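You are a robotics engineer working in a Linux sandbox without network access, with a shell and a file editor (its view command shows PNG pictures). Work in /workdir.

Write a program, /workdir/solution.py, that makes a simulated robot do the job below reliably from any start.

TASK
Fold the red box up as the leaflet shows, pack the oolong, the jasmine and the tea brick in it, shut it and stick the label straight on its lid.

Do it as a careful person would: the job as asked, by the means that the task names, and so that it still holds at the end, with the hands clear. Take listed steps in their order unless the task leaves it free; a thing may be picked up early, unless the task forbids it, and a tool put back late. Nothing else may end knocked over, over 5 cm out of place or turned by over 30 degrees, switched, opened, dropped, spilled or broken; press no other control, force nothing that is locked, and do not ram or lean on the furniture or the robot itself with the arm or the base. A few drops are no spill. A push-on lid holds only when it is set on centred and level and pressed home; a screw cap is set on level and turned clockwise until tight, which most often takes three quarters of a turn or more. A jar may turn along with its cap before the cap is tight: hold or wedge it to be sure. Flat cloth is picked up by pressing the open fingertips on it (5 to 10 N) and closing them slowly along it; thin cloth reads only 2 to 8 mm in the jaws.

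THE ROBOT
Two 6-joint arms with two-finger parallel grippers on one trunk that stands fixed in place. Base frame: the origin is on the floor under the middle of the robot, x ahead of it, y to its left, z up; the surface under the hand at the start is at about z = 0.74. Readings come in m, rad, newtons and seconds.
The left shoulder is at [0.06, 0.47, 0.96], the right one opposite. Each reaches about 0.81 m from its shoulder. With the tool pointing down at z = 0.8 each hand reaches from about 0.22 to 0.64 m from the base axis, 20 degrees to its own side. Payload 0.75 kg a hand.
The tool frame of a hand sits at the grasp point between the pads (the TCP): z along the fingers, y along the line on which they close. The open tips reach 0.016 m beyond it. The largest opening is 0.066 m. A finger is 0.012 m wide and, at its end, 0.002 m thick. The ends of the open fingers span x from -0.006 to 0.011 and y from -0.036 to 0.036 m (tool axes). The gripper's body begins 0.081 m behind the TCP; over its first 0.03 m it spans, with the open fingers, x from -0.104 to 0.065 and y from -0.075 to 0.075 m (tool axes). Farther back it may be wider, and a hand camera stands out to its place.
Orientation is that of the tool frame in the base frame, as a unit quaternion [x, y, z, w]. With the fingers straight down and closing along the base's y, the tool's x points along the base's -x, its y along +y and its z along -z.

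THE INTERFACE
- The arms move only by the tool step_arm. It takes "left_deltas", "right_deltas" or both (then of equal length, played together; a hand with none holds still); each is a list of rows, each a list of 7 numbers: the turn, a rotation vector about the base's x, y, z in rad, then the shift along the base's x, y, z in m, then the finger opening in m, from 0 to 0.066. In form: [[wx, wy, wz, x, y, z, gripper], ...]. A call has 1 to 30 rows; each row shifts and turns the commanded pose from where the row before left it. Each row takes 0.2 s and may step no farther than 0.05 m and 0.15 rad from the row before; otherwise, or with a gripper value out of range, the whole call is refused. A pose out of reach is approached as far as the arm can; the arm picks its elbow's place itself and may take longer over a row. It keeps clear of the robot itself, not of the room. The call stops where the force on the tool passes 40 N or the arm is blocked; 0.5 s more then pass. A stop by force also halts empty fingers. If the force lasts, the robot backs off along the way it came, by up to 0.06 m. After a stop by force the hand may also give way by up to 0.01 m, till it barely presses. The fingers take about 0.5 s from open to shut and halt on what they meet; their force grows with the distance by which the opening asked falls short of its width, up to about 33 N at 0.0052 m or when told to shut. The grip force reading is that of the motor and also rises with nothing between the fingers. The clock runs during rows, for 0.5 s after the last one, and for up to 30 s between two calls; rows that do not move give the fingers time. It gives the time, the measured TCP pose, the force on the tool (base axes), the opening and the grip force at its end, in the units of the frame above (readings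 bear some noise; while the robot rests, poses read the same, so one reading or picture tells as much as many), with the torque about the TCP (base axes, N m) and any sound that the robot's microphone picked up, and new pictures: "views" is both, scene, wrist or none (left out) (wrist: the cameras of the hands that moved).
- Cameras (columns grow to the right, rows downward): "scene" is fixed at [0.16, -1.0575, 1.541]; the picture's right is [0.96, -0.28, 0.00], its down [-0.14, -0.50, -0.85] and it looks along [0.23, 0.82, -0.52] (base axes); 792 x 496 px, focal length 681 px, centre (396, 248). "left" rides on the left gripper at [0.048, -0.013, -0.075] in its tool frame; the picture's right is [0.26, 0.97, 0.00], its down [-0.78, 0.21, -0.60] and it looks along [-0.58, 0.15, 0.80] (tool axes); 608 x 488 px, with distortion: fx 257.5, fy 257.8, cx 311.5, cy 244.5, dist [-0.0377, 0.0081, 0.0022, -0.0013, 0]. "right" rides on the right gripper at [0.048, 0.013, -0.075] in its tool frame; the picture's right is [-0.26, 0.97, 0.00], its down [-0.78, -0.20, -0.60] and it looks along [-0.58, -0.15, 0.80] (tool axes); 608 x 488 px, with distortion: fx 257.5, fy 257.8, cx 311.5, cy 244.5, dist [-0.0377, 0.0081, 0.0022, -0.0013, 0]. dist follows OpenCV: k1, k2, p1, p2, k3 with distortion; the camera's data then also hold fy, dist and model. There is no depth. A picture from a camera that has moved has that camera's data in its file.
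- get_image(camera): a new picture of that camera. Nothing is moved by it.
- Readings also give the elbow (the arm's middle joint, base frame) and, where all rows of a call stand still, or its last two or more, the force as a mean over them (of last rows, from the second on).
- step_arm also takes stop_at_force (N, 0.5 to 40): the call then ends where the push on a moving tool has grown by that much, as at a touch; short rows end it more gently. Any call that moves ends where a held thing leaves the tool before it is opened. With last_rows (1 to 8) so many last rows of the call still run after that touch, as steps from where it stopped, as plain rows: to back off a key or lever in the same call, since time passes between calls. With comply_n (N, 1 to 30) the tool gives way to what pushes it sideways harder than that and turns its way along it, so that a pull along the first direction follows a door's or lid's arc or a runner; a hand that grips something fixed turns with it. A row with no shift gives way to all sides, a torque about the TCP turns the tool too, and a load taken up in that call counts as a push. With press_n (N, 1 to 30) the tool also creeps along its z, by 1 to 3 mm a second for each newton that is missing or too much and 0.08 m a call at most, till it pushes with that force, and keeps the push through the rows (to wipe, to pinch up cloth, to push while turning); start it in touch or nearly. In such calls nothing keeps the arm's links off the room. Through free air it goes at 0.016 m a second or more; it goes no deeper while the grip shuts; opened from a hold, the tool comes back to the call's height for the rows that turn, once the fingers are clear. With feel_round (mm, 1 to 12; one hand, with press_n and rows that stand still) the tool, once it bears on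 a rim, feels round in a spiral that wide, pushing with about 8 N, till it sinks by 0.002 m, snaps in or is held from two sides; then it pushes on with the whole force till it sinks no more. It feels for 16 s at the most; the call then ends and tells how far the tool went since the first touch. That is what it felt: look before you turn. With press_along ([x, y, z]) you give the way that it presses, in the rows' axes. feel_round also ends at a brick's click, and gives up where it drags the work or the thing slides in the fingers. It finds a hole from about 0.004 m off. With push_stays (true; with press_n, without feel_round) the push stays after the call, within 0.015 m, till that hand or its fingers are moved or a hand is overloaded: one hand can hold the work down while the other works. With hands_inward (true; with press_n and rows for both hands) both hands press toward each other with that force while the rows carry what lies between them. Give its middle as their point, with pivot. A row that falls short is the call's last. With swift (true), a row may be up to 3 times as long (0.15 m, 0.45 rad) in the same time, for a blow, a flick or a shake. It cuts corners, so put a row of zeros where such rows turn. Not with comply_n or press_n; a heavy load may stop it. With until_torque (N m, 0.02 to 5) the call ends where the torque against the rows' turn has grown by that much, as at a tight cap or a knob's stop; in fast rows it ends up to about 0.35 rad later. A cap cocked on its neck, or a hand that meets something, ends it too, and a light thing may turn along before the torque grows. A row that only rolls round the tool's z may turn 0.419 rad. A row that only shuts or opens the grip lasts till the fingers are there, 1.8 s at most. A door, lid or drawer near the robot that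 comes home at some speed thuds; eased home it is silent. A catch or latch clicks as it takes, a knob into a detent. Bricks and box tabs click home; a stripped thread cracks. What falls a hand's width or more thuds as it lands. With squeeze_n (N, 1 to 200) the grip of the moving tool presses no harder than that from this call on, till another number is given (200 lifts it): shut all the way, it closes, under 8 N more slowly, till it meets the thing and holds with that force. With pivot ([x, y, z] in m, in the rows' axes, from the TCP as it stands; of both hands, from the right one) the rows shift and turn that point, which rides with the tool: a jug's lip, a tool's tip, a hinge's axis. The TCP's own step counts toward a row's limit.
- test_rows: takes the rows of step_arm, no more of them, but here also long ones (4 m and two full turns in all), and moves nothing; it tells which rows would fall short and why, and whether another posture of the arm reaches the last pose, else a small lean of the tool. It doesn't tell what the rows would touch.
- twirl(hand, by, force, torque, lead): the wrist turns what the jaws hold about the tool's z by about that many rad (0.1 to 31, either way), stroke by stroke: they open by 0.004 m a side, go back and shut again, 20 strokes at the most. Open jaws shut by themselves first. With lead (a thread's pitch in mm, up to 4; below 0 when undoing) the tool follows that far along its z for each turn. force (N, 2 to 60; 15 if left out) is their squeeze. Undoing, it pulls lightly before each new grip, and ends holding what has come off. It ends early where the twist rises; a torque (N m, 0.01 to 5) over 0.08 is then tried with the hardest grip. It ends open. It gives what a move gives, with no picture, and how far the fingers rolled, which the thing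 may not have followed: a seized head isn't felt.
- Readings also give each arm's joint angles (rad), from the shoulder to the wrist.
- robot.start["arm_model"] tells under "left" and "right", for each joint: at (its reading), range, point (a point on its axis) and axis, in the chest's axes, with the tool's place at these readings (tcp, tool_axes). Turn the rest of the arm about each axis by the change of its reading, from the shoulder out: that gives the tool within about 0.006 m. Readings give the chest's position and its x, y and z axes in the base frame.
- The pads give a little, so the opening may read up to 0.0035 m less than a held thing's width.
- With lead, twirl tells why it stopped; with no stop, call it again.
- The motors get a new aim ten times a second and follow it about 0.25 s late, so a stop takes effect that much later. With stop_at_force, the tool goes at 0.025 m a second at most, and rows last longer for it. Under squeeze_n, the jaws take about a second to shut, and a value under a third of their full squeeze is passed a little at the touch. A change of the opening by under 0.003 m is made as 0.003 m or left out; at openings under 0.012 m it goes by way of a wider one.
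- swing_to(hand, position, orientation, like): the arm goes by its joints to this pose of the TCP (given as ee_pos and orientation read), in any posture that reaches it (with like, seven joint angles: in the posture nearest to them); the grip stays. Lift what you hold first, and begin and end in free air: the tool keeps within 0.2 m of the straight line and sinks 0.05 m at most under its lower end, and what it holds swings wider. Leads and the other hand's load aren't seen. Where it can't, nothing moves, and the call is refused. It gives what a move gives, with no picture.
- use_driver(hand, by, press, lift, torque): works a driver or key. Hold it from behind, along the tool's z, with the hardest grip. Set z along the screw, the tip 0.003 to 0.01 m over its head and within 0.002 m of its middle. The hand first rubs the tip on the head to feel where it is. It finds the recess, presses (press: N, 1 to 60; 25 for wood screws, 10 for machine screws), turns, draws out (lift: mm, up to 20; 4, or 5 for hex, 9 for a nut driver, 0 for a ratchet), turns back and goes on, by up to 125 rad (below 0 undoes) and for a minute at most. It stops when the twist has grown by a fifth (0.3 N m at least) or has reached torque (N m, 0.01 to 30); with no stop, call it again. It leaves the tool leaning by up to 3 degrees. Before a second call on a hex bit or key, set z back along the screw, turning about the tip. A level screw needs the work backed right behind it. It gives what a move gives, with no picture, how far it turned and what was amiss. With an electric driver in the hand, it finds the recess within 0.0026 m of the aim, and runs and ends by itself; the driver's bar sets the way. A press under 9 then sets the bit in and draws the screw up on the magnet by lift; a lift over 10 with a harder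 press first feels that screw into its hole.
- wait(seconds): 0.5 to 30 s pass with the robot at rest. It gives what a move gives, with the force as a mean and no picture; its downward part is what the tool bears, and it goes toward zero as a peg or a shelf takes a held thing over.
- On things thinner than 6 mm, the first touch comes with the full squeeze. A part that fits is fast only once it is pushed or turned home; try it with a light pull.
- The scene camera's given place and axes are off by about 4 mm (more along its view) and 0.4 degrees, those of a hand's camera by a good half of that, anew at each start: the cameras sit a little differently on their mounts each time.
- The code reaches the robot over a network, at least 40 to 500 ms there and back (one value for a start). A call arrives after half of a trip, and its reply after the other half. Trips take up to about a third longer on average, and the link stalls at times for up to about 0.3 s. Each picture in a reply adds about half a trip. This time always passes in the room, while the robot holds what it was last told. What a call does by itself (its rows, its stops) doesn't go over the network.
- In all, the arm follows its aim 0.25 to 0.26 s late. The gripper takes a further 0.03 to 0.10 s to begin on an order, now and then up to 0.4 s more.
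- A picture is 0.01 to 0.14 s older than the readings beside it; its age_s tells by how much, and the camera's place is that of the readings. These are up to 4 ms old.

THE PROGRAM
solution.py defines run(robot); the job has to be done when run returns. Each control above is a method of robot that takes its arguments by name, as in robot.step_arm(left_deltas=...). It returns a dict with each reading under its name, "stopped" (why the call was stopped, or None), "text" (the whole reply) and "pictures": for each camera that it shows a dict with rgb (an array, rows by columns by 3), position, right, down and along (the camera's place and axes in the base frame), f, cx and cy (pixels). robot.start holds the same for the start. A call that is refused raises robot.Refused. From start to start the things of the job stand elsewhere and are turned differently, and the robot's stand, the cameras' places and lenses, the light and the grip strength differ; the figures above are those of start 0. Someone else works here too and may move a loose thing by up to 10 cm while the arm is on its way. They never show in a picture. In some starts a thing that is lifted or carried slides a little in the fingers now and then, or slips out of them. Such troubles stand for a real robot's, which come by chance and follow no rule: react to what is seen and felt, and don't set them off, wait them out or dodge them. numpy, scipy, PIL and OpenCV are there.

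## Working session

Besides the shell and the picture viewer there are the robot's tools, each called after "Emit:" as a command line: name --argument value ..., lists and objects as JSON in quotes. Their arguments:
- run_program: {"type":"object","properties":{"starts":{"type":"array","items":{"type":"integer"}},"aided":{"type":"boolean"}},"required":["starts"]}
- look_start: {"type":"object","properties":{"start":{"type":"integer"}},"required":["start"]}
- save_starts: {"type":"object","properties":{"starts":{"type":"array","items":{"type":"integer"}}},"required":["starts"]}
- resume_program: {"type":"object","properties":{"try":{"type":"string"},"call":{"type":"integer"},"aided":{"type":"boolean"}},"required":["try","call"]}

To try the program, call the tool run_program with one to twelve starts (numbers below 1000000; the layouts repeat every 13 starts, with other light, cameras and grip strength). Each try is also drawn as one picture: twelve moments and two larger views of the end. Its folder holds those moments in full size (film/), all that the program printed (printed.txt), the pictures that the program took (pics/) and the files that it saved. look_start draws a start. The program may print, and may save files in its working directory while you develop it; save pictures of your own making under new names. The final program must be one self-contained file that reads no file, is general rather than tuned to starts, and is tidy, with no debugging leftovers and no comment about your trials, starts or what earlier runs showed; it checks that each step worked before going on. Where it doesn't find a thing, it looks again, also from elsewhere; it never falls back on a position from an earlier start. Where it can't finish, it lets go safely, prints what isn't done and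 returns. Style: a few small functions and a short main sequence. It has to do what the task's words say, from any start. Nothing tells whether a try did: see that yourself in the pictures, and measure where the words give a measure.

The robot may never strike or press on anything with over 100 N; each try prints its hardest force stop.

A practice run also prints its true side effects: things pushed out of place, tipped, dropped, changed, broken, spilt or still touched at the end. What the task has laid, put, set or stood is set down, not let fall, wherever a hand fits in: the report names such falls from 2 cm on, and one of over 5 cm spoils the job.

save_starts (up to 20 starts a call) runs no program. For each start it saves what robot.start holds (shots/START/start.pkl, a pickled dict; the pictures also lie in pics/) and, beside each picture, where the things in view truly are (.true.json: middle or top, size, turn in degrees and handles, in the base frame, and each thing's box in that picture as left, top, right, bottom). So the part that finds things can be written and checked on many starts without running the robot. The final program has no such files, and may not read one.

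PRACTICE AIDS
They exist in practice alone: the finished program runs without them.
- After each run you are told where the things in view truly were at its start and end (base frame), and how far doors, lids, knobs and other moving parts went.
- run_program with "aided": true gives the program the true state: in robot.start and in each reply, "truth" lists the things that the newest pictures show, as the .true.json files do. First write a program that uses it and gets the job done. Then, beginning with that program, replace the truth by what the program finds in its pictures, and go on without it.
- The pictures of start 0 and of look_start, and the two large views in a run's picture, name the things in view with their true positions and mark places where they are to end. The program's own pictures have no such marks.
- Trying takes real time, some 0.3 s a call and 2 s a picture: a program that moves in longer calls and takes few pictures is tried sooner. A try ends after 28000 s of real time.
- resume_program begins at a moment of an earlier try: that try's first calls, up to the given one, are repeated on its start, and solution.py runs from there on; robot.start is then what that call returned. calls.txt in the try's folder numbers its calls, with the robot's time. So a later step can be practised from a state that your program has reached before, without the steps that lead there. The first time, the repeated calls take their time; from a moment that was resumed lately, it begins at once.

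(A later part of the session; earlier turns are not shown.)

```bash
cd /workdir && cat job.py
```

```text
# ---------------------------------------------------------------- folding
def own(a,name): return name+a.name[0].upper()
def mark(g,tag,*arms): pass
def insist(g,what,action,done,tries=3):
    """Try an action until done says that it has worked."""
    for _ in range(tries):
        try: action()
        except Failed:
            for a in g.arms: back_off(g,a)
        if done(): return
    raise Failed(what)
def folds(g,**free):
    """Stand back and measure the given folds."""
    rest(g,*g.arms); locate(g,**free)
    return [g.ang[name] for name in free]
def pinch(g,a,pose):
    g.move({a:pose},free=False,hold=2,squeeze_n=200)
    if not .001<a.width<.0045: raise Failed('the card is not between the fingers')
def lever_up(g,arms,name,edge,skew,span=56,angle=42):
    """Pin the card with one finger and roll the panel up by its edge with the other."""
    heel=np.array(edge)-(span,0); roll={a:-3.5 for a in arms}; wide=span+4; tight=(span-8)/1000
    def pose(turn,width,**k): return {a:crease_pose(a,heel,(1,0,0),(0,-1,0),skew,roll[a]+turn,width,**k) for a in arms}
    def path(way,**k): g.move({a:[w[a] for w in way] for a in arms},free=False,**k)
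    if misplaced(g,.02,7): place_blank(g)
    for a in arms: travel(g,a,pose(0,wide,lift=60)[a],[pose(k,wide)[a] for k in (0,angle)])
    see(g,*arms)
    g.move(pose(0,wide,lift=22),step=.015); see(g,*arms)
    g.move(pose(0,wide,lift=8),step=.004)
    for a in arms: g.settle(a)
    g.move(pose(0,wide,lift=1,push=11),free=False)
    for _ in range(9):
        outer=[a for a in arms if a.torque@np.cross(UP,a.dir(1,0,0))<.25]
        if not outer: break
        for a in outer: roll[a]+=.6
        g.move(pose(0,wide,lift=1,push=11),free=False)
    path([pose(k,span,lift=1,push=11,grip=tight) for k in (0,0,0,0,0,.5,1,2,4)],squeeze_n=6)
    path([pose(angle,span-3,lift=1,push=11,grip=tight)],turn=.06,squeeze_n=7,hold=3); g.dwell(6); mark(g,'levered',*arms)
    path([pose(angle*.6,span-2,lift=1,push=8,grip=tight)],turn=.1)
    path([pose(angle*.6,wide,lift=k) for k in (2,6,30)],step=.012,squeeze_n=200)
    g.move(pose(0,wide,lift=60),step=.02,turn=.14)
    g.ang.update({own(a,name):15 for a in arms})
def crease(g,arms,name,edge,skew):
    """Bend a flat panel so that it stands off the table far enough for a finger."""
    def flat(): return [a for a in arms if g.ang.get(own(a,name),0)<11]
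    def done(): return min(folds(g,**{own(a,name):10 for a in arms}))>=11
    insist(g,'a flap does not come up off the table',lambda:lever_up(g,flat(),name,edge,skew),done,4)
def crease_flaps(g):
    crease(g,g.arms,'inner',(201,-25),14); crease(g,[g.left],'fear',(138.5,-71),12); crease(g,[g.left],'bear',(138.5,71),22)
def hold(g,a,u,v,lean):
    travel(g,a,hold_pose(a,u,v,lean,90),[hold_pose(a,u,v,lean)]); see(g,a)
    g.move({a:hold_pose(a,u,v,lean,8)},step=.015); g.move({a:hold_pose(a,u,v,lean,0,11)},free=False)
def let_go(g,a):
    p,R=a.tip(a.aim); g.move({a:[(p+UP*.002,R),(p+UP*.09,R)]},free=False,step=.02); rest(g,a)
def wall_names(a,v): return ('back',own(a,'bear')) if v>0 else ('front',own(a,'fear'))
def lift_wall(g,v):
    """Take a long wall by its ear and bend it part of the way up."""
    a,b=g.arms; name,ear=wall_names(a,v); top=64 if v>0 else 54
    if misplaced(g,.025,8): place_blank(g)
    hold(g,b,-5,10*v,(-25,20,0))
    travel(g,a,low_pose(a,v,0,.044,50),[low_pose(a,v,w,0) for w in (0,30,top)]); see(g,a,**{ear:4})
    g.move({a:low_pose(a,v,0,.044,20)},step=.012); see(g,a,**{ear:4})
    g.move({a:low_pose(a,v,0,.044,2)},step=.008); pinch(g,a,low_pose(a,v,0,0))
    g.move({a:[low_pose(a,v,w,0) for w in np.linspace(0,top,5)]},free=False,turn=.08); g.dwell(6); mark(g,'lifted',b)
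    g.move({a:low_pose(a,v,top*.62,0)},free=False,turn=.08)
    g.move({a:low_pose(a,v,top*.62,.04)},free=False,hold=1); g.move({a:low_pose(a,v,top*.62,.04,55)},step=.015)
    g.ang[name]=top*.5; g.ang[ear]=24; let_go(g,b)
def turn_wall(g,v):
    """Take the half raised wall by its ear and bend it far over, so that it springs back to upright."""
    a,b=g.arms; name,ear=wall_names(a,v); first=np.clip(g.ang[name]+22,50,90); way=[w for w,_ in OVER if w>first+8]
    if misplaced(g,.04,15): place_blank(g)
    hold(g,b,*((-5,10,(-25,20,0)) if v>0 else (0,-5,(-40,19,128))))
    travel(g,a,high_pose(a,v,first+6,.056,55),[high_pose(a,v,w,0) for w in way]); see(g,a,**{name:4,ear:4})
    g.move({a:high_pose(a,v,first,.056,20)},step=.012); see(g,a,**{name:4,ear:4})
    g.move({a:high_pose(a,v,first,.056)},step=.008); pinch(g,a,high_pose(a,v,first+6,0))
    g.ang[name]=first+6; let_go(g,b)
    g.move({a:[high_pose(a,v,w,0,push=4) for w in way]},free=False,turn=.09); g.dwell(25); mark(g,'over',b)
    g.move({a:[high_pose(a,v,w,0) for w,_ in OVER[:1:-1]]},free=False,turn=.12)
    g.move({a:high_pose(a,v,90,.05)},free=False,hold=1); g.move({a:high_pose(a,v,90,.05,60)},step=.015)
    g.ang[name]=80; g.ang[ear]=0
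def raise_walls(g):
    for action,v,least in ((lift_wall,-1,16),(lift_wall,1,16),(turn_wall,1,68),(turn_wall,-1,68)):
        name,ear=wall_names(g.left,v)
        insist(g,f'the {name} wall does not come up',lambda:action(g,v),lambda:folds(g,**{name:10,ear:6})[0]>least)
    g.goal=work_place(g,.062)
def sweep(g,a,poses,limit=6):
    """Push along the poses with as much force as it takes to keep up with them."""
    force=0
    for p,R,grip,n in poses:
        g.move({a:(p,R,grip,n*force)},free=False,step=.012)
        J=levers(a.side,a.q)@n
        force=float(np.clip(force-a.error()@n/(J@(J/STIFF)),0,limit))
def push_round(g,a,poses,name,**free):
    """Push a flap far round with closed fingertips, so that it springs back to a right angle."""
    first=poses(-31)[0]; arc=poses(0,25,50,75,95,115,132,146,146)
    travel(g,a,backed(first,.055),[first,*arc])
    if free: see(g,a,**free)
    g.move({a:first[:3]},step=.012); sweep(g,a,arc); g.dwell(8); mark(g,name,a)
    way=[p[:3] for p in poses(130,110,90,70,55)]
    g.move({a:way+[backed(way[-1],.06)]},free=False,step=.012); g.ang[name]=82
def hold_rim(g,a):
    """Take the front wall between the pads, set it upright and by it draw the box to the work place."""
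    travel(g,a,rim_pose(a,g.ang['front'],.04,55),[rim_pose(a,90,0)]); see(g,a,front=5); wall=g.ang['front']
    g.move({a:rim_pose(a,wall,.04)},step=.012); g.settle(a); pinch(g,a,rim_pose(a,wall,0))
    g.x[36:]=g.goal; g.ang['front']=90; g.loosen(.004,.03)
    g.move({a:rim_pose(a,90,0,2)},free=False,step=.01,turn=.05); g.settle(a); g.move({a:rim_pose(a,90,0,0,5)},free=False); mark(g,'rim')
def release_rim(g,a):
    g.move({a:[rim_pose(a,90,0),rim_pose(a,86,.036),rim_pose(a,86,.036)]},free=False); g.move({a:rim_pose(a,86,.036,55)},step=.015)
def centre_box(g):
    """Bring the open box back to the middle of both hands' reach if it has strayed."""
    def draw(): hold_rim(g,g.left); release_rim(g,g.left)
    def done(): return folds(g,front=5,back=5) and not misplaced(g,.012,4)
    if misplaced(g,.012,4): insist(g,'the box does not slide back',draw,done)
def fold_ear_pair(g,a):
    b=g.other(a); hold_rim(g,b)
    for v in (1,-1):
        wall,ear=wall_names(a,v)
        if g.ang.get(ear,0)<68: push_round(g,a,lambda *angles:ear_poses(a,v,angles,EAR_LEAN[v]),ear,**{ear:5,wall:3})
    release_rim(g,b)
def fold_ears(g):
    for a in g.arms:
        free={own(a,'bear'):12,own(a,'fear'):12,'back':6,'front':6}
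        insist(g,'an ear does not fold in',lambda:fold_ear_pair(g,a),lambda:min(folds(g,**free)[:2])>=68)
def hold_lid(g,a):
    """Take the lid by its edge, set it upright and press the box on the table."""
    travel(g,a,lid_pose(a,g.ang['back'],.05,75),[lid_pose(a,90,0)]); see(g,a,back=4); wall=g.ang['back']+g.ang.get('lid',0)*.4
    g.move({a:lid_pose(a,wall,.05)},step=.015); g.settle(a); pinch(g,a,lid_pose(a,wall,0))
    g.move({a:[lid_pose(a,wall,0,push=2),lid_pose(a,90,0,push=4)]},free=False,step=.008); g.ang.update(back=90,lid=0); g.loosen(.003,.02)
def release_lid(g,a):
    g.move({a:[lid_pose(a,90,0),lid_pose(a,90,.05),lid_pose(a,90,.05)]},free=False); g.move({a:lid_pose(a,90,.05,80)},step=.015)
def side_names(a): return [own(a,n) for n in ('outer','top','inner')]
def raise_side(g,a):
    """Catch the creased inner wall and by it bend the outer wall up."""
    names=side_names(a); catch=[side_pose(a,u,z,6,w,1) for u,z,w in CATCH]; up=[side_grip(a,*k) for k in RAISE]
    travel(g,a,raised(catch[0],.05),catch+up); see(g,a,**{names[2]:4})
    g.move({a:raised(catch[0],.006)},step=.012); g.settle(a)
    g.move({a:catch},step=.005,free=False); pinch(g,a,up[0])
    g.move({a:up[1:]},free=False,step=.01); g.dwell(6); mark(g,'raised',a)
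    back=side_grip(a,58,3,24); g.move({a:[side_grip(a,72,4,18),back]},free=False,step=.012)
    g.move({a:opened(back,.05)},free=False,hold=1); g.move({a:raised(opened(back,.05),.045)})
    g.ang.update(zip(names,(50,3,25)))
def fork_side(g,a):
    """Push the side wall upright with one finger and roll its top over with the other."""
    names=side_names(a); way=[fork_pose(a,*k) for k in FORK]
    travel(g,a,raised(backed(way[0],.008),.02),way); see(g,a,**dict(zip(names,(6,3,6)))); g.move({a:way[0]}); g.settle(a)
    g.move({a:way[1:]},free=False,step=.008)
    g.move({a:[fork_pose(a,94,28,push=(-1,0,-2)),fork_pose(a,94,22,push=(-1,0,-4))]},free=False,step=.004); mark(g,'fork',a)
    g.ang.update(zip(names,(90,25,85)))
def latch_side(g,a):
    """Press the ridge down while the other hand eases the inner wall home, until its tabs click."""
    b=g.other(a); way=[poke_pose(b,*k) for k in POKE]
    travel(g,b,raised(way[0],.03),way); see(g,b); g.move({b:way},free=False,step=.007); mark(g,'bent',b)
    for down in (10,11,12,13):
        g.move({a:fork_pose(a,94,18,push=(-1,0,-down)),b:poke_pose(b,71,14)},free=False,step=.002,hold=1); mark(g,'down',b)
        for u in range(74,90,3):
            g.move({b:poke_pose(b,u,13)},free=False,step=.002); mark(g,'press',b)
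            if g.clicks or b.error()@b.dir(1,0,0)>.005: break
        if g.clicks: break
        g.move({b:[poke_pose(b,68,14),poke_pose(b,68,22),poke_pose(b,72,22)]},free=False,step=.005)
    g.move({b:poke_pose(b,50,15)},free=False,step=.006); mark(g,'back',b)
    g.move({b:poke_pose(b,50,100)},free=False,step=.015); mark(g,'up',a)
    g.move({a:[fork_pose(a,95,20),fork_pose(a,99,30),fork_pose(a,150,55)]},free=False)
    g.ang.update(zip(side_names(a),(89.5,93,86) if g.clicks else (62,30,65)))
def fold_side(g,a):
    b=g.other(a); hold_lid(g,b)
    if g.ang.get(own(a,'outer'),0)<30: raise_side(g,a)
    fork_side(g,a); release_lid(g,b); latch_side(g,a)
def fold_sides(g):
    for a in g.arms[::-1]:
        def done(): return folds(g,back=6,front=6,**({} if g.clicks else dict(zip(side_names(a),(20,10,20))))) and g.clicks
        centre_box(g); g.clicks=0
        insist(g,f'the {a.name} wall does not latch',lambda:fold_side(g,a),done)
    centre_box(g)
# ---------------------------------------------------------------- shutting
def fold_flap(g,a,name):
    panel,point,leans=('tuck',(25,236),TUCK_LEAN) if name=='tuck' else ('wingR',(115,166),WING_LEAN)
    if g.ang.get(name,0)<60: push_round(g,a,lambda *angles:flap_poses(a,panel,point,angles,leans),name)
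def push_flaps(g):
    L,R=g.arms
    hold_lid(g,R); fold_flap(g,L,'wingL'); fold_flap(g,L,'tuck')
    travel(g,L,tuck_grip(L,80,.05,55),[tuck_grip(L,80,0)]); see(g,L,tuck=8); tuck=g.ang['tuck']
    g.move({L:tuck_grip(L,tuck,.05)},step=.012); pinch(g,L,tuck_grip(L,tuck,0)); release_lid(g,R)
    fold_flap(g,R,'wingR'); rest(g,R)
    g.move({L:[tuck_grip(L,tuck,.05)]*2},free=False); g.move({L:tuck_grip(L,tuck,.05,60)})
def fold_flaps(g):
    insist(g,'a flap of the lid does not fold in',lambda:push_flaps(g),lambda:min(folds(g,tuck=12,wingL=12,wingR=12,lid=6)[:3])>=60)
def crease_lid(g):
    """Pinch both wings flat, so that they stay in, and by them fold the lid most of the way down and back."""
    lid=g.ang.get('lid',0)
    def both(*k,**kw): return {a:corner_pose(a,*k,**kw) for a in g.arms}
    def pinched(lid,push=0.): return {a:(p[0],p[1],0.,p[3]) for a,p in both(lid,11.5,26,push=push).items()}
    for a in g.arms: travel(g,a,corner_pose(a,lid,45,away=50),[corner_pose(a,k,10,22) for k in (0,35,70)])
    g.move(both(lid,45),step=.012)
    for a in g.arms: g.settle(a)
    g.move(both(lid,19,29),free=False,step=.005)
    g.move(pinched(lid),free=False,hold=6,squeeze_n=8.5); mark(g,'pinched')
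    g.move(pinched(lid,2.5),free=False); g.move(pinched(25,2.5),free=False,step=.008)
    g.move({a:[pinched(k)[a] for k in (48,72)] for a in g.arms},free=False,step=.008); mark(g,'72',g.left)
    g.move({a:[pinched(k)[a] for k in (50,31)] for a in g.arms},free=False,step=.008)
    g.move({a:[corner_pose(a,31,22,28),corner_pose(a,30,44,38),corner_pose(a,28,48,38,away=60)] for a in g.arms},free=False,step=.01,squeeze_n=200)
    g.ang.update(lid=30,wingL=94,wingR=94)
def tuck_in(g):
    """With the other hand behind the box, bend the tuck flap in, lead it behind the front wall and press the lid down."""
    L,R=g.arms; lid=g.ang['lid']
    def go(*way,**k): g.move({L:[edge_pose(L,*w) for w in way]},free=False,step=.005,**k)
    travel(g,R,raised(stop_pose(R,12),.04),[stop_pose(R)]); g.move({R:[stop_pose(R,10),stop_pose(R)]},step=.01); g.settle(R)
    travel(g,L,edge_pose(L,lid,40,50,45),[edge_pose(L,*k) for k in ((lid,120,30),(69,112,34),(90,20,62))])
    g.move({L:edge_pose(L,lid,40,50)},step=.012); g.settle(L)
    go((lid+3,122,30),hold=1); go((max(lid+4,56),122,30),(63,120,31)); mark(g,'entry',R)
    go((69,112,34)); mark(g,'in',R); go((71,40,50),(90,20,62))
    go((91,20,62,0,12),hold=2); mark(g,'pressed',R); go((90,20,62))
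    g.move({L:edge_pose(L,90,20,62,away=60),R:[stop_pose(R,10),raised(stop_pose(R,12),.05)]},free=False)
    g.ang.update(lid=80,tuck=90,wingL=90,wingR=90)
def shut_lid(g):
    insist(g,'the lid does not bend',lambda:crease_lid(g),lambda:folds(g,lid=12,tuck=6,wingL=6,wingR=6)[0]>18)
    insist(g,'the lid does not stay shut',lambda:tuck_in(g),lambda:folds(g,lid=20)[0]>84)
    g.ang['lid']=90
# ---------------------------------------------------------------- labelling
LID=.0545
def take_label(g,a):
    """Pinch the label's free edge and peel it off the feeder."""
    travel(g,a,finger_pose(a,g.things['label'][:2]+unit(homeward(a,g.things['label']))[:2]*.03,.22,10,OPEN))
    if look_again(g,'label',[g.look(a)],.04) is None: seek(g,a,'label')
    place=g.things['label']; lid=np.r_[g.at(22,0)[:2],g.x[38]]
    def poses(pitch): return [label_pose(place,.076,pitch,.03,.04),label_pose(place,.076,pitch,.03),label_pose(place,.08,pitch,0,.012),label_pose(place,.095,pitch,0,.05),label_pose(lid,.11,32,0)]
    way=poses(max((16,24,32),key=lambda pitch:min(merit(a,poses(pitch),np.zeros((0,3))),14)-pitch/10))
    travel(g,a,way[0],way[1:]); g.move({a:way[1]},step=.008); g.settle(a)
    g.move({a:opened(way[1],0)},free=False,hold=3,squeeze_n=200); mark(g,'label shut',a)
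    g.move({a:way[2]},free=False,step=.003); g.move({a:way[3]},free=False,step=.008)
    del g.fixed['label']; g.move({a:way[4]},step=.03)
def stick_label(g):
    b,a=g.arms; take_label(g,a); Q=np.r_[g.at(22,-1)[:2],g.x[38]]
    travel(g,b,press_pose(b,10,10,130,grip=OPEN))
    g.move({a:label_pose(Q,.085,32,0)},step=.01); g.settle(a); mark(g,'label over',b)
    g.move({a:label_pose(Q,.064,32,0)},step=.003,free=False); mark(g,'label laid',b)
    g.move({b:press_pose(b,-18,12,64)},step=.012); g.move({b:press_pose(b,-18,12,54,6)},step=.004,free=False)
    g.move({a:label_pose(Q,.067,32,.008)},free=False,hold=3)
    out=label_pose(Q,.066,32,.008); out=(out[0]-g.box()[0][:,1]*.014,*out[1:])
    g.move({a:out},step=.002,free=False); g.move({a:raised(out,.06)},step=.008,free=False); rest(g,a); mark(g,'label free',a)
    g.move({b:press_pose(b,-18,12,55)},free=False)
    for u,v in ((-22,-14),(-50,-14),(-50,14),(6,14),(6,-14)):
        p=g.local(b.tip(b.aim)[0])
        g.move({b:[press_pose(b,-p[0],p[1],64),press_pose(b,u,v,64),press_pose(b,u,v,55)]},free=False,step=.008)
        g.move({b:press_pose(b,u,v,54,6)},free=False,hold=1); g.move({b:press_pose(b,u,v,55)},free=False)
    g.move({b:press_pose(b,u,v,120)},free=False); rest(g,b); locate(g,lid=5)
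STEPS=(('finding the things',survey),('placing the blank',place_blank),('creasing the flaps',crease_flaps),('raising the long walls',raise_walls),
       ('folding the ears in',fold_ears),('rolling the side walls in',fold_sides),('packing the tea',pack_tea),('folding the flaps of the lid',fold_flaps),
       ('shutting the lid',shut_lid),('sticking the label on',stick_label))
```

```bash
cd /workdir && cat vis.py room.py geo.py
```

```text
# ---------------------------------------------------------------- the blank
CARD=0.0026
def _mirror(poly): return [(-u,v) for u,v in poly][::-1]
def _sym(half): return half+_mirror(half)
def _flip(poly): return [(u,-v) for u,v in poly][::-1]
_EAR=[(90,54.5),(135,54.5),(138.5,58),(138.5,85),(114,100),(90,101)]
_SIDE={'outer':('base',93.3,[(93.3,-52.7),(144.3,-52.7),(144.3,52.7),(93.3,52.7)]),
       'top':('outer',144.3,[(144.3,-49.7),(151,-49.5),(151,49.5),(144.3,49.7)]),
       'inner':('top',151,[(151,-49.5),(201,-46.5),(201,46.5),(151,49.5)]),
       'bear':('back',90,_EAR),'fear':('front',90,_flip(_EAR)),
       'wing':('lid',82.5,[(82.5,105),(94,109.5),(108,121.5),(118,135),(126,150),(126,184),(82.5,198)])}
PANELS={'base':(None,None,None,_sym([(93.3,-51.5),(93.3,51.5)])),
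        'front':('base',(0,-51.5),(-1,0,0),_sym([(0,-92),(7.8,-95.2),(11,-103),(90,-103),(90,-51.5)])),
        'back':('base',(0,51.5),(1,0,0),_sym([(90,51.5),(90,102.1)])),
        'lid':('back',(0,102.1),(1,0,0),_sym([(82.5,102.1),(82.5,202)])),
        'tuck':('lid',(0,202),(1,0,0),_sym([(78.5,202),(78.5,229.5),(76,239),(69,246.5),(58.5,249.5)]))}
for _n,(_p,_u,_poly) in _SIDE.items():
    for _s,_k in ((1,'R'),(-1,'L')):
        PANELS[_n+_k]=(_p+_k if _p in _SIDE else _p,(_s*_u,0),(0,-_s,0),_poly if _s>0 else _mirror(_poly))
def panel_poses(ang):
    T={}
    for n,(par,piv,axis,_) in PANELS.items():
        if par is None: T[n]=(np.eye(3),np.zeros(3)); continue
        Rp,tp=T[par]; a=np.radians(ang.get(n,0.)); R=rx(a*axis[0]) if axis[0] else ry(a*axis[1]); c=np.array([*piv,0])/1000
        T[n]=(Rp@R,tp+Rp@(c-R@c))
    return T
def _samples(step=4.):
    S=[]
    for k,(n,(_,_,_,poly)) in enumerate(PANELS.items()):
        P=np.array(poly,float)
        for a,b in zip(P,np.roll(P,-1,0)):
            L=np.linalg.norm(b-a)
            if L<3: continue
            m=max(1,int(L/step)); t=(b-a)/L
            for f in (np.arange(m)+.5)/m: S.append([k,*((a+f*(b-a))/1000),*t])
    return np.array(S)
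SAMPLES=_samples(); SK=SAMPLES[:,0].astype(int)
def model_points(ang):
    T=panel_poses(ang); Rs=np.array([T[n][0] for n in PANELS])[SK]; ts=np.array([T[n][1] for n in PANELS])[SK]
    return ts+np.einsum('nij,nj->ni',Rs[:,:,:2],SAMPLES[:,1:3]),np.einsum('nij,nj->ni',Rs[:,:,:2],SAMPLES[:,3:5]),Rs[:,:,2]
class View:
    def __init__(s,pic):
        s.rgb=np.asarray(pic['rgb']); s.p=np.array(pic['position'],float)
        U,_,Vt=np.linalg.svd(np.array([pic['right'],pic['down'],pic['along']]).T); s.R=U@Vt
        s.f=np.array([pic['f'],pic.get('fy',pic['f'])]); s.c=np.array([pic['cx'],pic['cy']])-0.5; s.dist=pic.get('dist',[0]*5)
        s.h,s.w=s.rgb.shape[:2]
        im=cv2.GaussianBlur(s.rgb.astype(np.float32),(0,0),0.8); s.im=im
        r,g,b=np.moveaxis(im+6,2,0)
        s.redness=np.log(r/g)-0.35*np.log(g/b)
        s.bright=im.max(2); s.hidden=np.zeros((s.h,s.w),np.uint8)
    def classify(s):
        kind=np.where(s.redness>0.43,1.,np.where(s.bright>70,-1.,0.))*(s.bright>42)*(s.hidden==0)
        s.kind=cv2.resize(kind.astype(np.float32),(s.w//4,s.h//4),interpolation=cv2.INTER_AREA)
    def pix(s,Q):
        z=np.maximum(Q[...,2],0.005); x=Q[...,0]/z; y=Q[...,1]/z; k1,k2,p1,p2,_=s.dist
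        r=np.minimum(x*x+y*y,4.); g=1+k1*r+k2*r*r
        cx,cy=np.clip(x,-2,2),np.clip(y,-2,2)
        return np.stack([x*g+2*p1*cx*cy+p2*(r+2*cx*cx),y*g+p1*(r+2*cy*cy)+2*p2*cx*cy],-1)*s.f+s.c
    def project(s,P): return s.pix((np.asarray(P)-s.p)@s.R)
    def rays(s,px):
        px=np.asarray(px,float).reshape(-1,2); t=(px-s.c)/s.f; x=t.copy()
        for _ in range(6): x+=t-(s.pix(np.c_[x,np.ones(len(x))])-s.c)/s.f
        return np.c_[x,np.ones(len(x))]@s.R.T
    def on_plane(s,px,z):
        d=s.rays(px); return s.p+d*((z-s.p[2])/d[:,2])[:,None]
def sample(img,px):
    return cv2.remap(img,px[...,0].astype(np.float32),px[...,1].astype(np.float32),cv2.INTER_LINEAR,borderMode=cv2.BORDER_REPLICATE)
def silhouette(view,Q,N):
    m=np.zeros((view.h,view.w),np.uint8)
    for side in (-1,0,1):
        q=Q+side*N*CARD/2; px=np.clip(view.pix(q)*8,-1e5,1e5).astype(np.int32)
        for k in range(len(PANELS)):
            a=px[(SK==k)&(q[:,2]>0.01)]
            if len(a)>2: cv2.fillPoly(m,[a],1,shift=3)
    return m
def edge_matches(view,A,o,ang,reach):
    P,T,N=model_points(ang); Q,T,N=P@A.T+o,T@A.T,N@A.T
    px=view.pix(Q); t=view.pix(Q+T*1e-3)-px; t/=np.linalg.norm(t,axis=1)[:,None]+1e-9
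    n=np.c_[t[:,1],-t[:,0]]
    n*=-np.sign(((view.pix(Q+np.cross(N,T)*1e-3)-px)*n).sum(1))[:,None]
    side=np.sign(((view.pix(Q+N*1e-3)-px)*n).sum(1))
    px=view.pix(Q+side[:,None]*N*CARD/2)
    i=np.flatnonzero((Q[:,2]>0.02)&(px>3).all(1)&(px<[view.w-4,view.h-4]).all(1))
    if len(i): i=i[sample(silhouette(view,Q,N).astype(np.float32),px[i,None]+n[i,None]*np.array([2.2,3.5,5.])[:,None]).max(1)<0.3]
    if len(i)==0: return i,side[i],n[i],px[i]
    d=np.arange(-reach-4,reach+4.1,1.); line=px[i,None]+n[i,None]*d[:,None]
    red=sample(view.redness,line)
    lit=(sample(view.bright,line)>42)&(sample(view.hidden,line)==0)&(line>0).all(2)&(line<[view.w-1,view.h-1]).all(2)
    a,b=red[:,:-8],red[:,8:]; slope=np.maximum(red[:,3:-5]-red[:,5:-3],0)
    good=(np.maximum(a,red[:,2:-6])>0.5)&(np.minimum(b,red[:,6:-2])<0.36)&(a>0.36)&lit[:,:-8]&lit[:,8:]
    score=np.where(good,slope/(1+(d[4:-4]/reach)**2),0)
    j=score.argmax(1); found=score.max(1)>0.04
    w=np.where(np.abs(np.arange(score.shape[1])-j[:,None])<=2,slope**2,0)+1e-12
    off=(w*d[4:-4]).sum(1)/w.sum(1)
    i,off=i[found],off[found]
    return i,side[i],n[i],px[i]+n[i]*off[:,None]
def fit_box(view,A0,o0,S,ang,free):
    """Box pose in the camera's axes and the free fold angles, from the red outline."""
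    names=list(free); x=np.zeros(6+len(names)); prior=np.zeros((len(x),len(x)))
    prior[:6,:6]=np.linalg.inv(S); prior[6:,6:]=np.diag([free[n]**-2. for n in names]); eps=np.r_[[1e-5]*6,[1e-3]*len(names)]
    def state(x):
        D=expm(x[:3])
        return D@A0,D@o0+x[3:6],{**ang,**{n:ang.get(n,0)+x[6+k] for k,n in enumerate(names)}}
    for reach in (36,28,20,14,10,7,5,4,3):
        i,side,n,tgt=edge_matches(view,*state(x),reach)
        if len(i)<12: return None
        def res(x):
            A,o,a=state(x); P,_,N=model_points(a)
            return ((view.pix((P[i]+side[:,None]*N[i]*CARD/2)@A.T+o)-tgt)*n).sum(1)
        r0=res(x); J=np.stack([(res(x+d)-r0)/e for e,d in zip(eps,np.diag(eps))],1); dx=np.zeros(len(x))
        for it in range(5):
            c=max(0.8,reach/(2+it)); w=1/(1+((r0+J@dx)/c)**2)**2/(c*c*8)
            H=J.T@(J*w[:,None])+prior; dx=-np.linalg.solve(H,J.T@(w*r0)+prior@x)
        x=x+dx; r=r0+J@dx
    A,o,a=state(x); cov=np.linalg.inv(H)
    return dict(A=A,o=o,ang=a,n=int((np.abs(r)<1.5).sum()),rms=float(np.sqrt(np.mean(np.minimum(r*r,4)))),cov=cov,x=x,sd={n:cov[6+k,6+k]**.5 for k,n in enumerate(names)})
def _corners(poly,step=20.):
    P=np.array(poly,float)
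    return np.vstack([np.linspace(a,b,int(np.linalg.norm(b-a)/step)+1,endpoint=False) for a,b in zip(P,np.roll(P,-1,0))])/1000
CORNERS={n:_corners(p[3]) for n,p in PANELS.items()}
def cover(view,A,o,poses):
    """The box as this view would show it, at a quarter of the picture's size."""
    m=np.zeros(view.kind.shape,np.uint8)
    Q=np.vstack([CORNERS[n]@R[:,:2].T+t for n,(R,t) in poses.items()])@A.T+o
    px=np.clip((view.pix(Q)-1.5)*2,-1e5,1e5).astype(np.int32); k=0
    for C in CORNERS.values():
        a=px[k:k+len(C)][Q[k:k+len(C),2]>0.01]; k+=len(C)
        if len(a)>2: cv2.fillPoly(m,[a],1,shift=3)
    return m
# ---------------------------------------------------------------- keeping clear
def grid(lo,hi,step):
    return np.stack(np.meshgrid(*[np.linspace(a,b,int((b-a)/step)+2 if b>a else 1) for a,b in zip(lo,hi)],indexing='ij'),-1).reshape(-1,len(lo))
def _sheet(poly):
    P=np.array(poly,np.float32); inner=[p for p in grid(P.min(0),P.max(0),16) if cv2.pointPolygonTest(P,tuple(map(float,p)),True)>4]
    return np.vstack([_corners(poly,8.),np.reshape(inner,(-1,2))/1000])
SHEETS={n:_sheet(p[3]) for n,p in PANELS.items()}
CUBE=grid((-1,-1,-1),(1,1,1),3)
def hand_parts(side,width):
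    """Middles and half sizes of the blocks that enclose a hand, in its tool axes; the fingers come last."""
    h=width*500
    B=[(-22,22,-75,75,-105,-81),(-28,28,-32,32,-215,-105),(-104,-22,-22,22,-135,-84),(22,65,-13*side-14,-13*side+14,-98,-70)]
    for x0,x1,t,z0,z1 in ((-20,20,34,-81,-55),(-16,17,26,-55,-30),(-12,15,17,-30,-9),(-7,12,10,-9,6),(-3,10,4,6,16)):
        B+=[(x0,x1,h,h+t,z0,z1),(x0,x1,-h-t,-h,z0,z1)]
    B=np.reshape(B,(-1,3,2))/1000
    return B.mean(2),np.ptp(B,axis=2)/2
def hand_points(a,q,width):
    p,R=a.tool(q); mid,half=hand_parts(a.side,width)
    return p+np.vstack([m+grid(-h,h,.022) for m,h in zip(mid,half)])@R.T
def box_points(g,ang,skip=()):
    Rb,tb=g.box()
    P=[SHEETS[n]@R[:,:2].T+t for n,(R,t) in panel_poses(ang).items() if n not in skip and (R[2,2]<.999 or t[2]>.002)]
    return np.vstack([np.zeros((0,3)),*P])@Rb.T+tb
def gaps(a,q,width,points):
    """How far each block of the hand stays from the points, the table and the robot's own platform."""
    p,R=a.tool(q); mid,half=hand_parts(a.side,width)
    L=(points-p)@R; L=L[(np.abs(L+[.02,0,.1])<[.15,.14,.18]).all(1)]
    C=p+(mid[:,None]+half[:,None]*CUBE)@R.T
    d=np.minimum(C[...,2]-TABLE,np.maximum(C[...,0]-.17,C[...,2]-.84)).min(1)
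    if len(L): d=np.minimum(d,np.linalg.norm(np.maximum(np.abs(L[:,None]-mid)-half,0),axis=2).min(0))
    return np.minimum(d,.06)
def obstacles(g,a):
    b=g.other(a)
    return np.vstack([box_points(g,g.ang),hand_points(b,b.q,b.width),*g.fixed.values()])
def flipped(q): return np.r_[q[:3],wrap(q[3]+np.pi),-q[4],wrap(q[5]+np.pi)]
def turns_over(qa,qb): return qa[4]*qb[4]<0 or (min(abs(qa[4]),abs(qb[4]))<.25 and abs(qa[3]-qb[3])>.5)
def route(g,a,goal,width):
    """The shortest chain of joint moves to goal, by way of raised poses, that keeps clear of everything."""
    points=obstacles(g,a); width=max(width,a.grip)
    def gap(q):
        d=gaps(a,q,width,points).min(); p=a.tip(q)[0]
        return min(d,p[2]-TABLE-.03,np.linalg.norm(points-p,axis=1).min()-a.load) if a.load else d
    nodes=[a.aim,goal]
    for q in (a.aim,goal):
        p,R=a.tip(q); home=unit([.06-p[0],.47*a.side-p[1],0])
        nodes+=[a.solve(p+d,R,q) for d in (UP*.05,UP*.12,-R[:,2]*.07,UP*.08+home*.08,UP*.16+home*.12)]
    nodes+=[np.array([q0,-.1,1.5,0,q4,0]) for q0 in (.4,.8) for q4 in (1.2,.5,-.5)]
    nodes+=[np.r_[.6,-.1,1.4,q[3:]] for q in (a.aim,goal)]
    nodes=[q for q in nodes if q is not None]; room=[gap(q) for q in nodes]
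    def free(i,j):
        qa,qb=nodes[i],nodes[j]; n=int(np.abs(qb-qa)@[30,30,20,10,12,6])+2
        want=.04 if turns_over(qa,qb) else .022
        return all(gap(qa+(qb-qa)*k/n)>min(want,room[i]+.002*k,room[j]+.002*(n-k))-.004 for k in range(1,n))
    N=np.array(nodes); cost=np.abs(N[:,None]-N)@[3,3,2,1,1,.5]+.3
    cost[:,[k>1 and d<.022 for k,d in enumerate(room)]]=np.inf; known=set()
    while True:
        length,before=dijkstra(np.where(np.isfinite(cost),cost,0),indices=0,return_predecessors=True)
        if np.isinf(length[1]): raise Failed(f'the {a.name} hand finds no free way')
        chain=[1]
        while chain[0]: chain.insert(0,before[chain[0]])
        for step in zip(chain,chain[1:]):
            if step not in known and not free(*step): cost[step]=np.inf; break
            known.add(step)
        else: return [nodes[k] for k in chain[1:]]
def travel(g,a,pose,then=()):
    """Through free air to a pose, in a posture from which the hand can go on to the poses in then."""
    goal=a.posture([pose,*then]); width=a.grip if pose[2] is None else pose[2]; way=[]
    def run():
        if way: g.move({a:[(*a.tip(q),width,np.zeros(3),q) for q in way]},step=.045,turn=.14,joint=True)
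        way.clear()
    for q in route(g,a,goal,width):
        if a.adrift or turns_over(way[-1] if way else a.aim,q): run(); a.swing(q)
        else: way.append(q)
    if not way and abs(a.grip-width)>.002: way.append(goal)
    run()
def ease(qs):
    """Degrees that the joints keep from their limits, a straight elbow and a straight wrist."""
    d=np.degrees(qs)
    return min(d[:,2].min()-40,np.abs(d[:,4]).min()-10,(np.degrees(HI)-d)[:,[1,2,4]].min()*1.5,(d-np.degrees(LO))[:,4].min()*1.5,172-np.abs(d[:,[3,5]]).max())
def merit(a,poses,points):
    """The least margin, in mm or degrees, with which the hand can go through the poses."""
    options=a.postures(poses)
    if not options: return -50.
    qs=max(options,key=ease); q=qs[0]; least=ease(qs)
    for pose in poses:
        q=a.solve(*pose[:2],q); d=gaps(a,q,pose[2] or 0,points)*1000
        least=min(least,d[:4].min()-4,d[4:-4].min()+8,d[-4:].min()+14)
    return least
def crease_pose(a,heel,out,cam,skew,angle,width,lift=0.,grip=None,push=0.):
    """One fingertip at heel, the other one width away on a panel that has risen by angle."""
    out,cam=np.array(out,float),np.array(cam,float); c,s=cs(angle); ck,sk=cs(skew)
    span=out*c+UP*s; normal=UP*c-out*s
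    point=np.array([*heel,2.6+lift])+span*width/2+normal*4.7*abs(sk)
    return a.pose(point,normal*ck+cam*sk,cam,width/1000 if grip is None else grip,(0,0,-push))
def astride(a,panel,ang,point,slant,cam,grip,away=0.,push=(0,0,0)):
    """The fingers on either face of a panel, the tips at point, the hand lying in its plane."""
    R,t=panel_poses(ang)[panel]; c,s=cs(slant); back=R@[c,s,0]
    return a.pose(R@[*point,0]+t*1000+UP*1.3+back*away,back,cam*(R@[-s,c,0]),grip,push)
def ear_pose(a,v,wall,ear,grip,away=0.,push=(0,0,0),slant=28,point=(112,78)):
    name,panel=('back','bearR') if v>0 else ('front','fearR')
    return astride(a,panel,{name:wall,panel:ear},(point[0],v*point[1]),v*slant,-v,grip,away,push)
def att(az,tilt,roll):
    """A hand's back and camera directions: it leans by tilt toward az; at roll 0 the camera is on its low side."""
    M=rz(np.radians(az))@ry(np.radians(tilt))@rz(np.radians(roll))
    return M[:,2],M[:,0]
def hold_pose(a,u,v,lean,lift=0.,push=0.):
    return a.pose((u,v,5+lift),*att(*lean),.004,(0,0,-push))
def ear_point(v,ear,clear=5.5,r=33,z=18):
    c,s=cs(ear)
    return (90+r*c+clear*s,v*(54-r*s+clear*c),z)
def mix(a,b,f): return np.add(a,np.subtract(b,a)*np.clip(f,0,1))
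def ear_poses(a,v,angles,P):
    out=[]
    for t in angles:
        c,s=cs(t)
        out.append(a.pose(ear_point(v,t,z=P[0]),*att(*mix(P[1:4],P[4:7],t/146)),0.,(-s,-v*c,0)))
    return out
def side_pose(a,u,z,tilt,width,tip=0):
    """Across the side wall, leaning outward by tilt; u and z place the outer fingertip if tip is 1."""
    c,s=cs(tilt); d=-tip*width/2
    return a.pose((u+c*d,-22,z-s*d),(s,-.1,c),(.1*s,1,.1*c),width/1000)
def side_grip(a,outer,top,inner,width=0,r=28):
    R,t=panel_poses({'outerR':outer,'topR':top,'innerR':inner})['innerR']; u,_,z=R[:,0]*(151+r)+t*1000
    return side_pose(a,u,z+1.3,90-outer-top-inner,width)
CATCH=((208,6,46),(193,6,42),(186,13,36),(176,21,28),(164,27,18),(155,29,12))
RAISE=((0,0,84),(30,3,55),(60,5,30),(88,5,13))
EAR_LEAN={1:(20,-5,37,124,-8,42,82),-1:(22,10,35,60,10,40,78)}
def lid_pose(a,wall,grip,away=0.,push=0.): return astride(a,'lid',{'back':wall},(68,138),28,-1,grip,away,(0,0,-push))
def rim_pose(a,wall,grip,away=0.,push=0.): return astride(a,'front',{'front':wall},(55,-88),-90,1,grip,away,(0,0,-push))
def poke_pose(a,u,z,push=0.):
    """A fingertip inside the box at u and z, reaching across to the far side wall."""
    c,s=cs(31)
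    return a.pose((3*c-u,-14,z-3*s),(s,-.11,c),(0,1,0),.006,(-push,0,0))
def fork_pose(a,u,z,lean=66,push=(0,0,0),width=44,roll=36):
    """From outside: the lower fingertip at u and z on the side wall, the upper finger over its ridge."""
    (c,s),(cr,sr)=cs(lean),cs(roll); low,v=np.array([c,0,-s]),np.array([0,1.,0])
    return a.pose(np.array([u,-8,z])-(cr*low-sr*v)*width/2,(s,0,c),cr*v+sr*low,width/1000,push)
FORK=((175,36),(150,36),(125,37),(105,38),(95,38))
POKE=((57,72),(57,48),(58,36),(63,26),(70,20))
def flap_poses(a,panel,point,angles,leans,ang={},clear=5.5):
    """Closed fingertips that push a flap round by its printed face; the hand's attitude goes through leans."""
    out=[]; leans=np.array(leans,float)
    for t in angles:
        R,o=panel_poses({'back':90,**ang,panel:t})[panel]
        lean=[np.interp(t,np.linspace(0,146,len(leans)),k) for k in leans.T]
        out.append(a.pose(R@[*point,-clear]+o*1000+UP*1.3,*att(*lean),0.,R[:,2]))
    return out
WING_LEAN=((10,68,90),(-40,68,130))
TUCK_LEAN=((-55,19,45),(-95,37,160))
def tuck_grip(a,tuck,grip,away=0.):
    R,o=panel_poses({'back':90,'tuck':tuck})['tuck']; back=att(-62,62,0)[0]; back=unit(back-R[:,2]*(back@R[:,2])*.6)
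    return a.pose(R@[25,230,0]+o*1000+UP*1.3+back*away,back,np.cross(back,-R[:,2]),grip)
def corner_pose(a,lid,width=28,steep=33,slant=15,away=0.,push=0.):
    """Astride a wing's crease: one fingertip on the lid, the other one on the wing."""
    R,o=panel_poses({'back':90,'lid':lid})['lid']; (c,s),(ck,sk)=cs(steep),cs(slant)
    back,across=R@[c*ck,sk,-s*ck],R@[s,0,c]
    return a.pose(R@[62,174,-1.3]+o*1000+UP*1.3+across*width/2+back*away,back,np.cross(across,back),width/1000,(0,0,-push))
def edge_pose(a,lid,tuck,steep,away=0.,push=0.,inset=26):
    """Astride the tuck flap's crease: one fingertip on the lid, the other one where it bends the flap to tuck."""
    R,o=panel_poses({'back':90,'lid':lid})['lid']; (c,s),(ct,st),(ck,sk)=cs(steep),cs(tuck),cs(np.interp(lid,(25,60),(24,10)))
    width=min((1.3+inset*st-1.3*ct)/max(-cs(tuck+steep)[0],.1),62); back,across=R@[sk,c*ck,-s*ck],R@[0,s,c]
    return a.pose(R@[-12,202-inset,-1.3]+o*1000+UP*1.3+across*width/2+back*away,back,(1,0,0),width/1000,(0,0,-push))
def held_pose(xy,z,toward,grip,lean=20):
    """The grasp of a thing that stands at xy; the hand leans toward that bearing, its camera on top."""
    c,s=cs(lean); out=np.array([np.cos(toward),np.sin(toward),0]); back=UP*c+out*s
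    return np.array([*xy[:2],TABLE+z])-out*s*.006,frame(-back,UP*s-out*c),grip
SLOTS={'oolong':(42,-15),'jasmine':(3,20),'tea brick':(-45,3)}
def stop_pose(a,gap=0.): return a.pose((12,56.5+gap,38),*att(*STOP),0.)
STOP=(26,49,91)
def label_pose(place,z,pitch,grip,away=0.,depth=.008):
    """Fingers over and under the near edge of a label that lies at place (x, y, turn)."""
    M=rz(place[2]); c,s=cs(pitch); ahead=M@[0,c,-s]
    return np.array([*place[:2],TABLE+z])+M@[0,depth-.023,0]-ahead*away,frame(ahead,M@[-1,0,0]),grip
def press_pose(a,u,v,z,push=0.,grip=0.): return a.pose((u,v,z),*att(*PRESS),grip,(0,0,-push))
PRESS=(18,30,170)
def backed(pose,d): return (pose[0]-pose[1][:,2]*d,*pose[1:3])
def raised(pose,d): return (pose[0]+UP*d,*pose[1:3])
def opened(pose,grip): return (*pose[:2],grip)
def homeward(a,xy): return np.array([.06-xy[0],.47*a.side-xy[1],0])
def finger_pose(a,xy,z,lean,grip=.004,push=(0,0,0)):
    """Fingertips over xy, the hand leaning toward its shoulder."""
    c,s=cs(lean)
    return np.array([*xy[:2],TABLE+z]),frame(-UP*c-unit(homeward(a,xy))*s,(-1,0,0)),grip,np.array(push,float)
def gaze_pose(a,x,y,z,ahead,inward,roll): return np.array([x,y*a.side,z]),frame([ahead,-a.side*inward,-1],[-np.cos(roll),a.side*np.sin(roll),0]),OPEN
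def low_pose(a,v,wall,grip,away=0.): return ear_pose(a,v,wall,46-wall/12,grip,away,slant=15 if v>0 else 6,point=(113,80))
OVER=((56,22),(75,13),(90,5),(105,-5),(120,-14),(135,-21),(149,-27))
def high_pose(a,v,wall,grip,away=0.,push=0.): return ear_pose(a,v,wall,np.interp(wall,*zip(*OVER)),grip,away,(0,0,-push),34 if v>0 else 27,(116,84))
```

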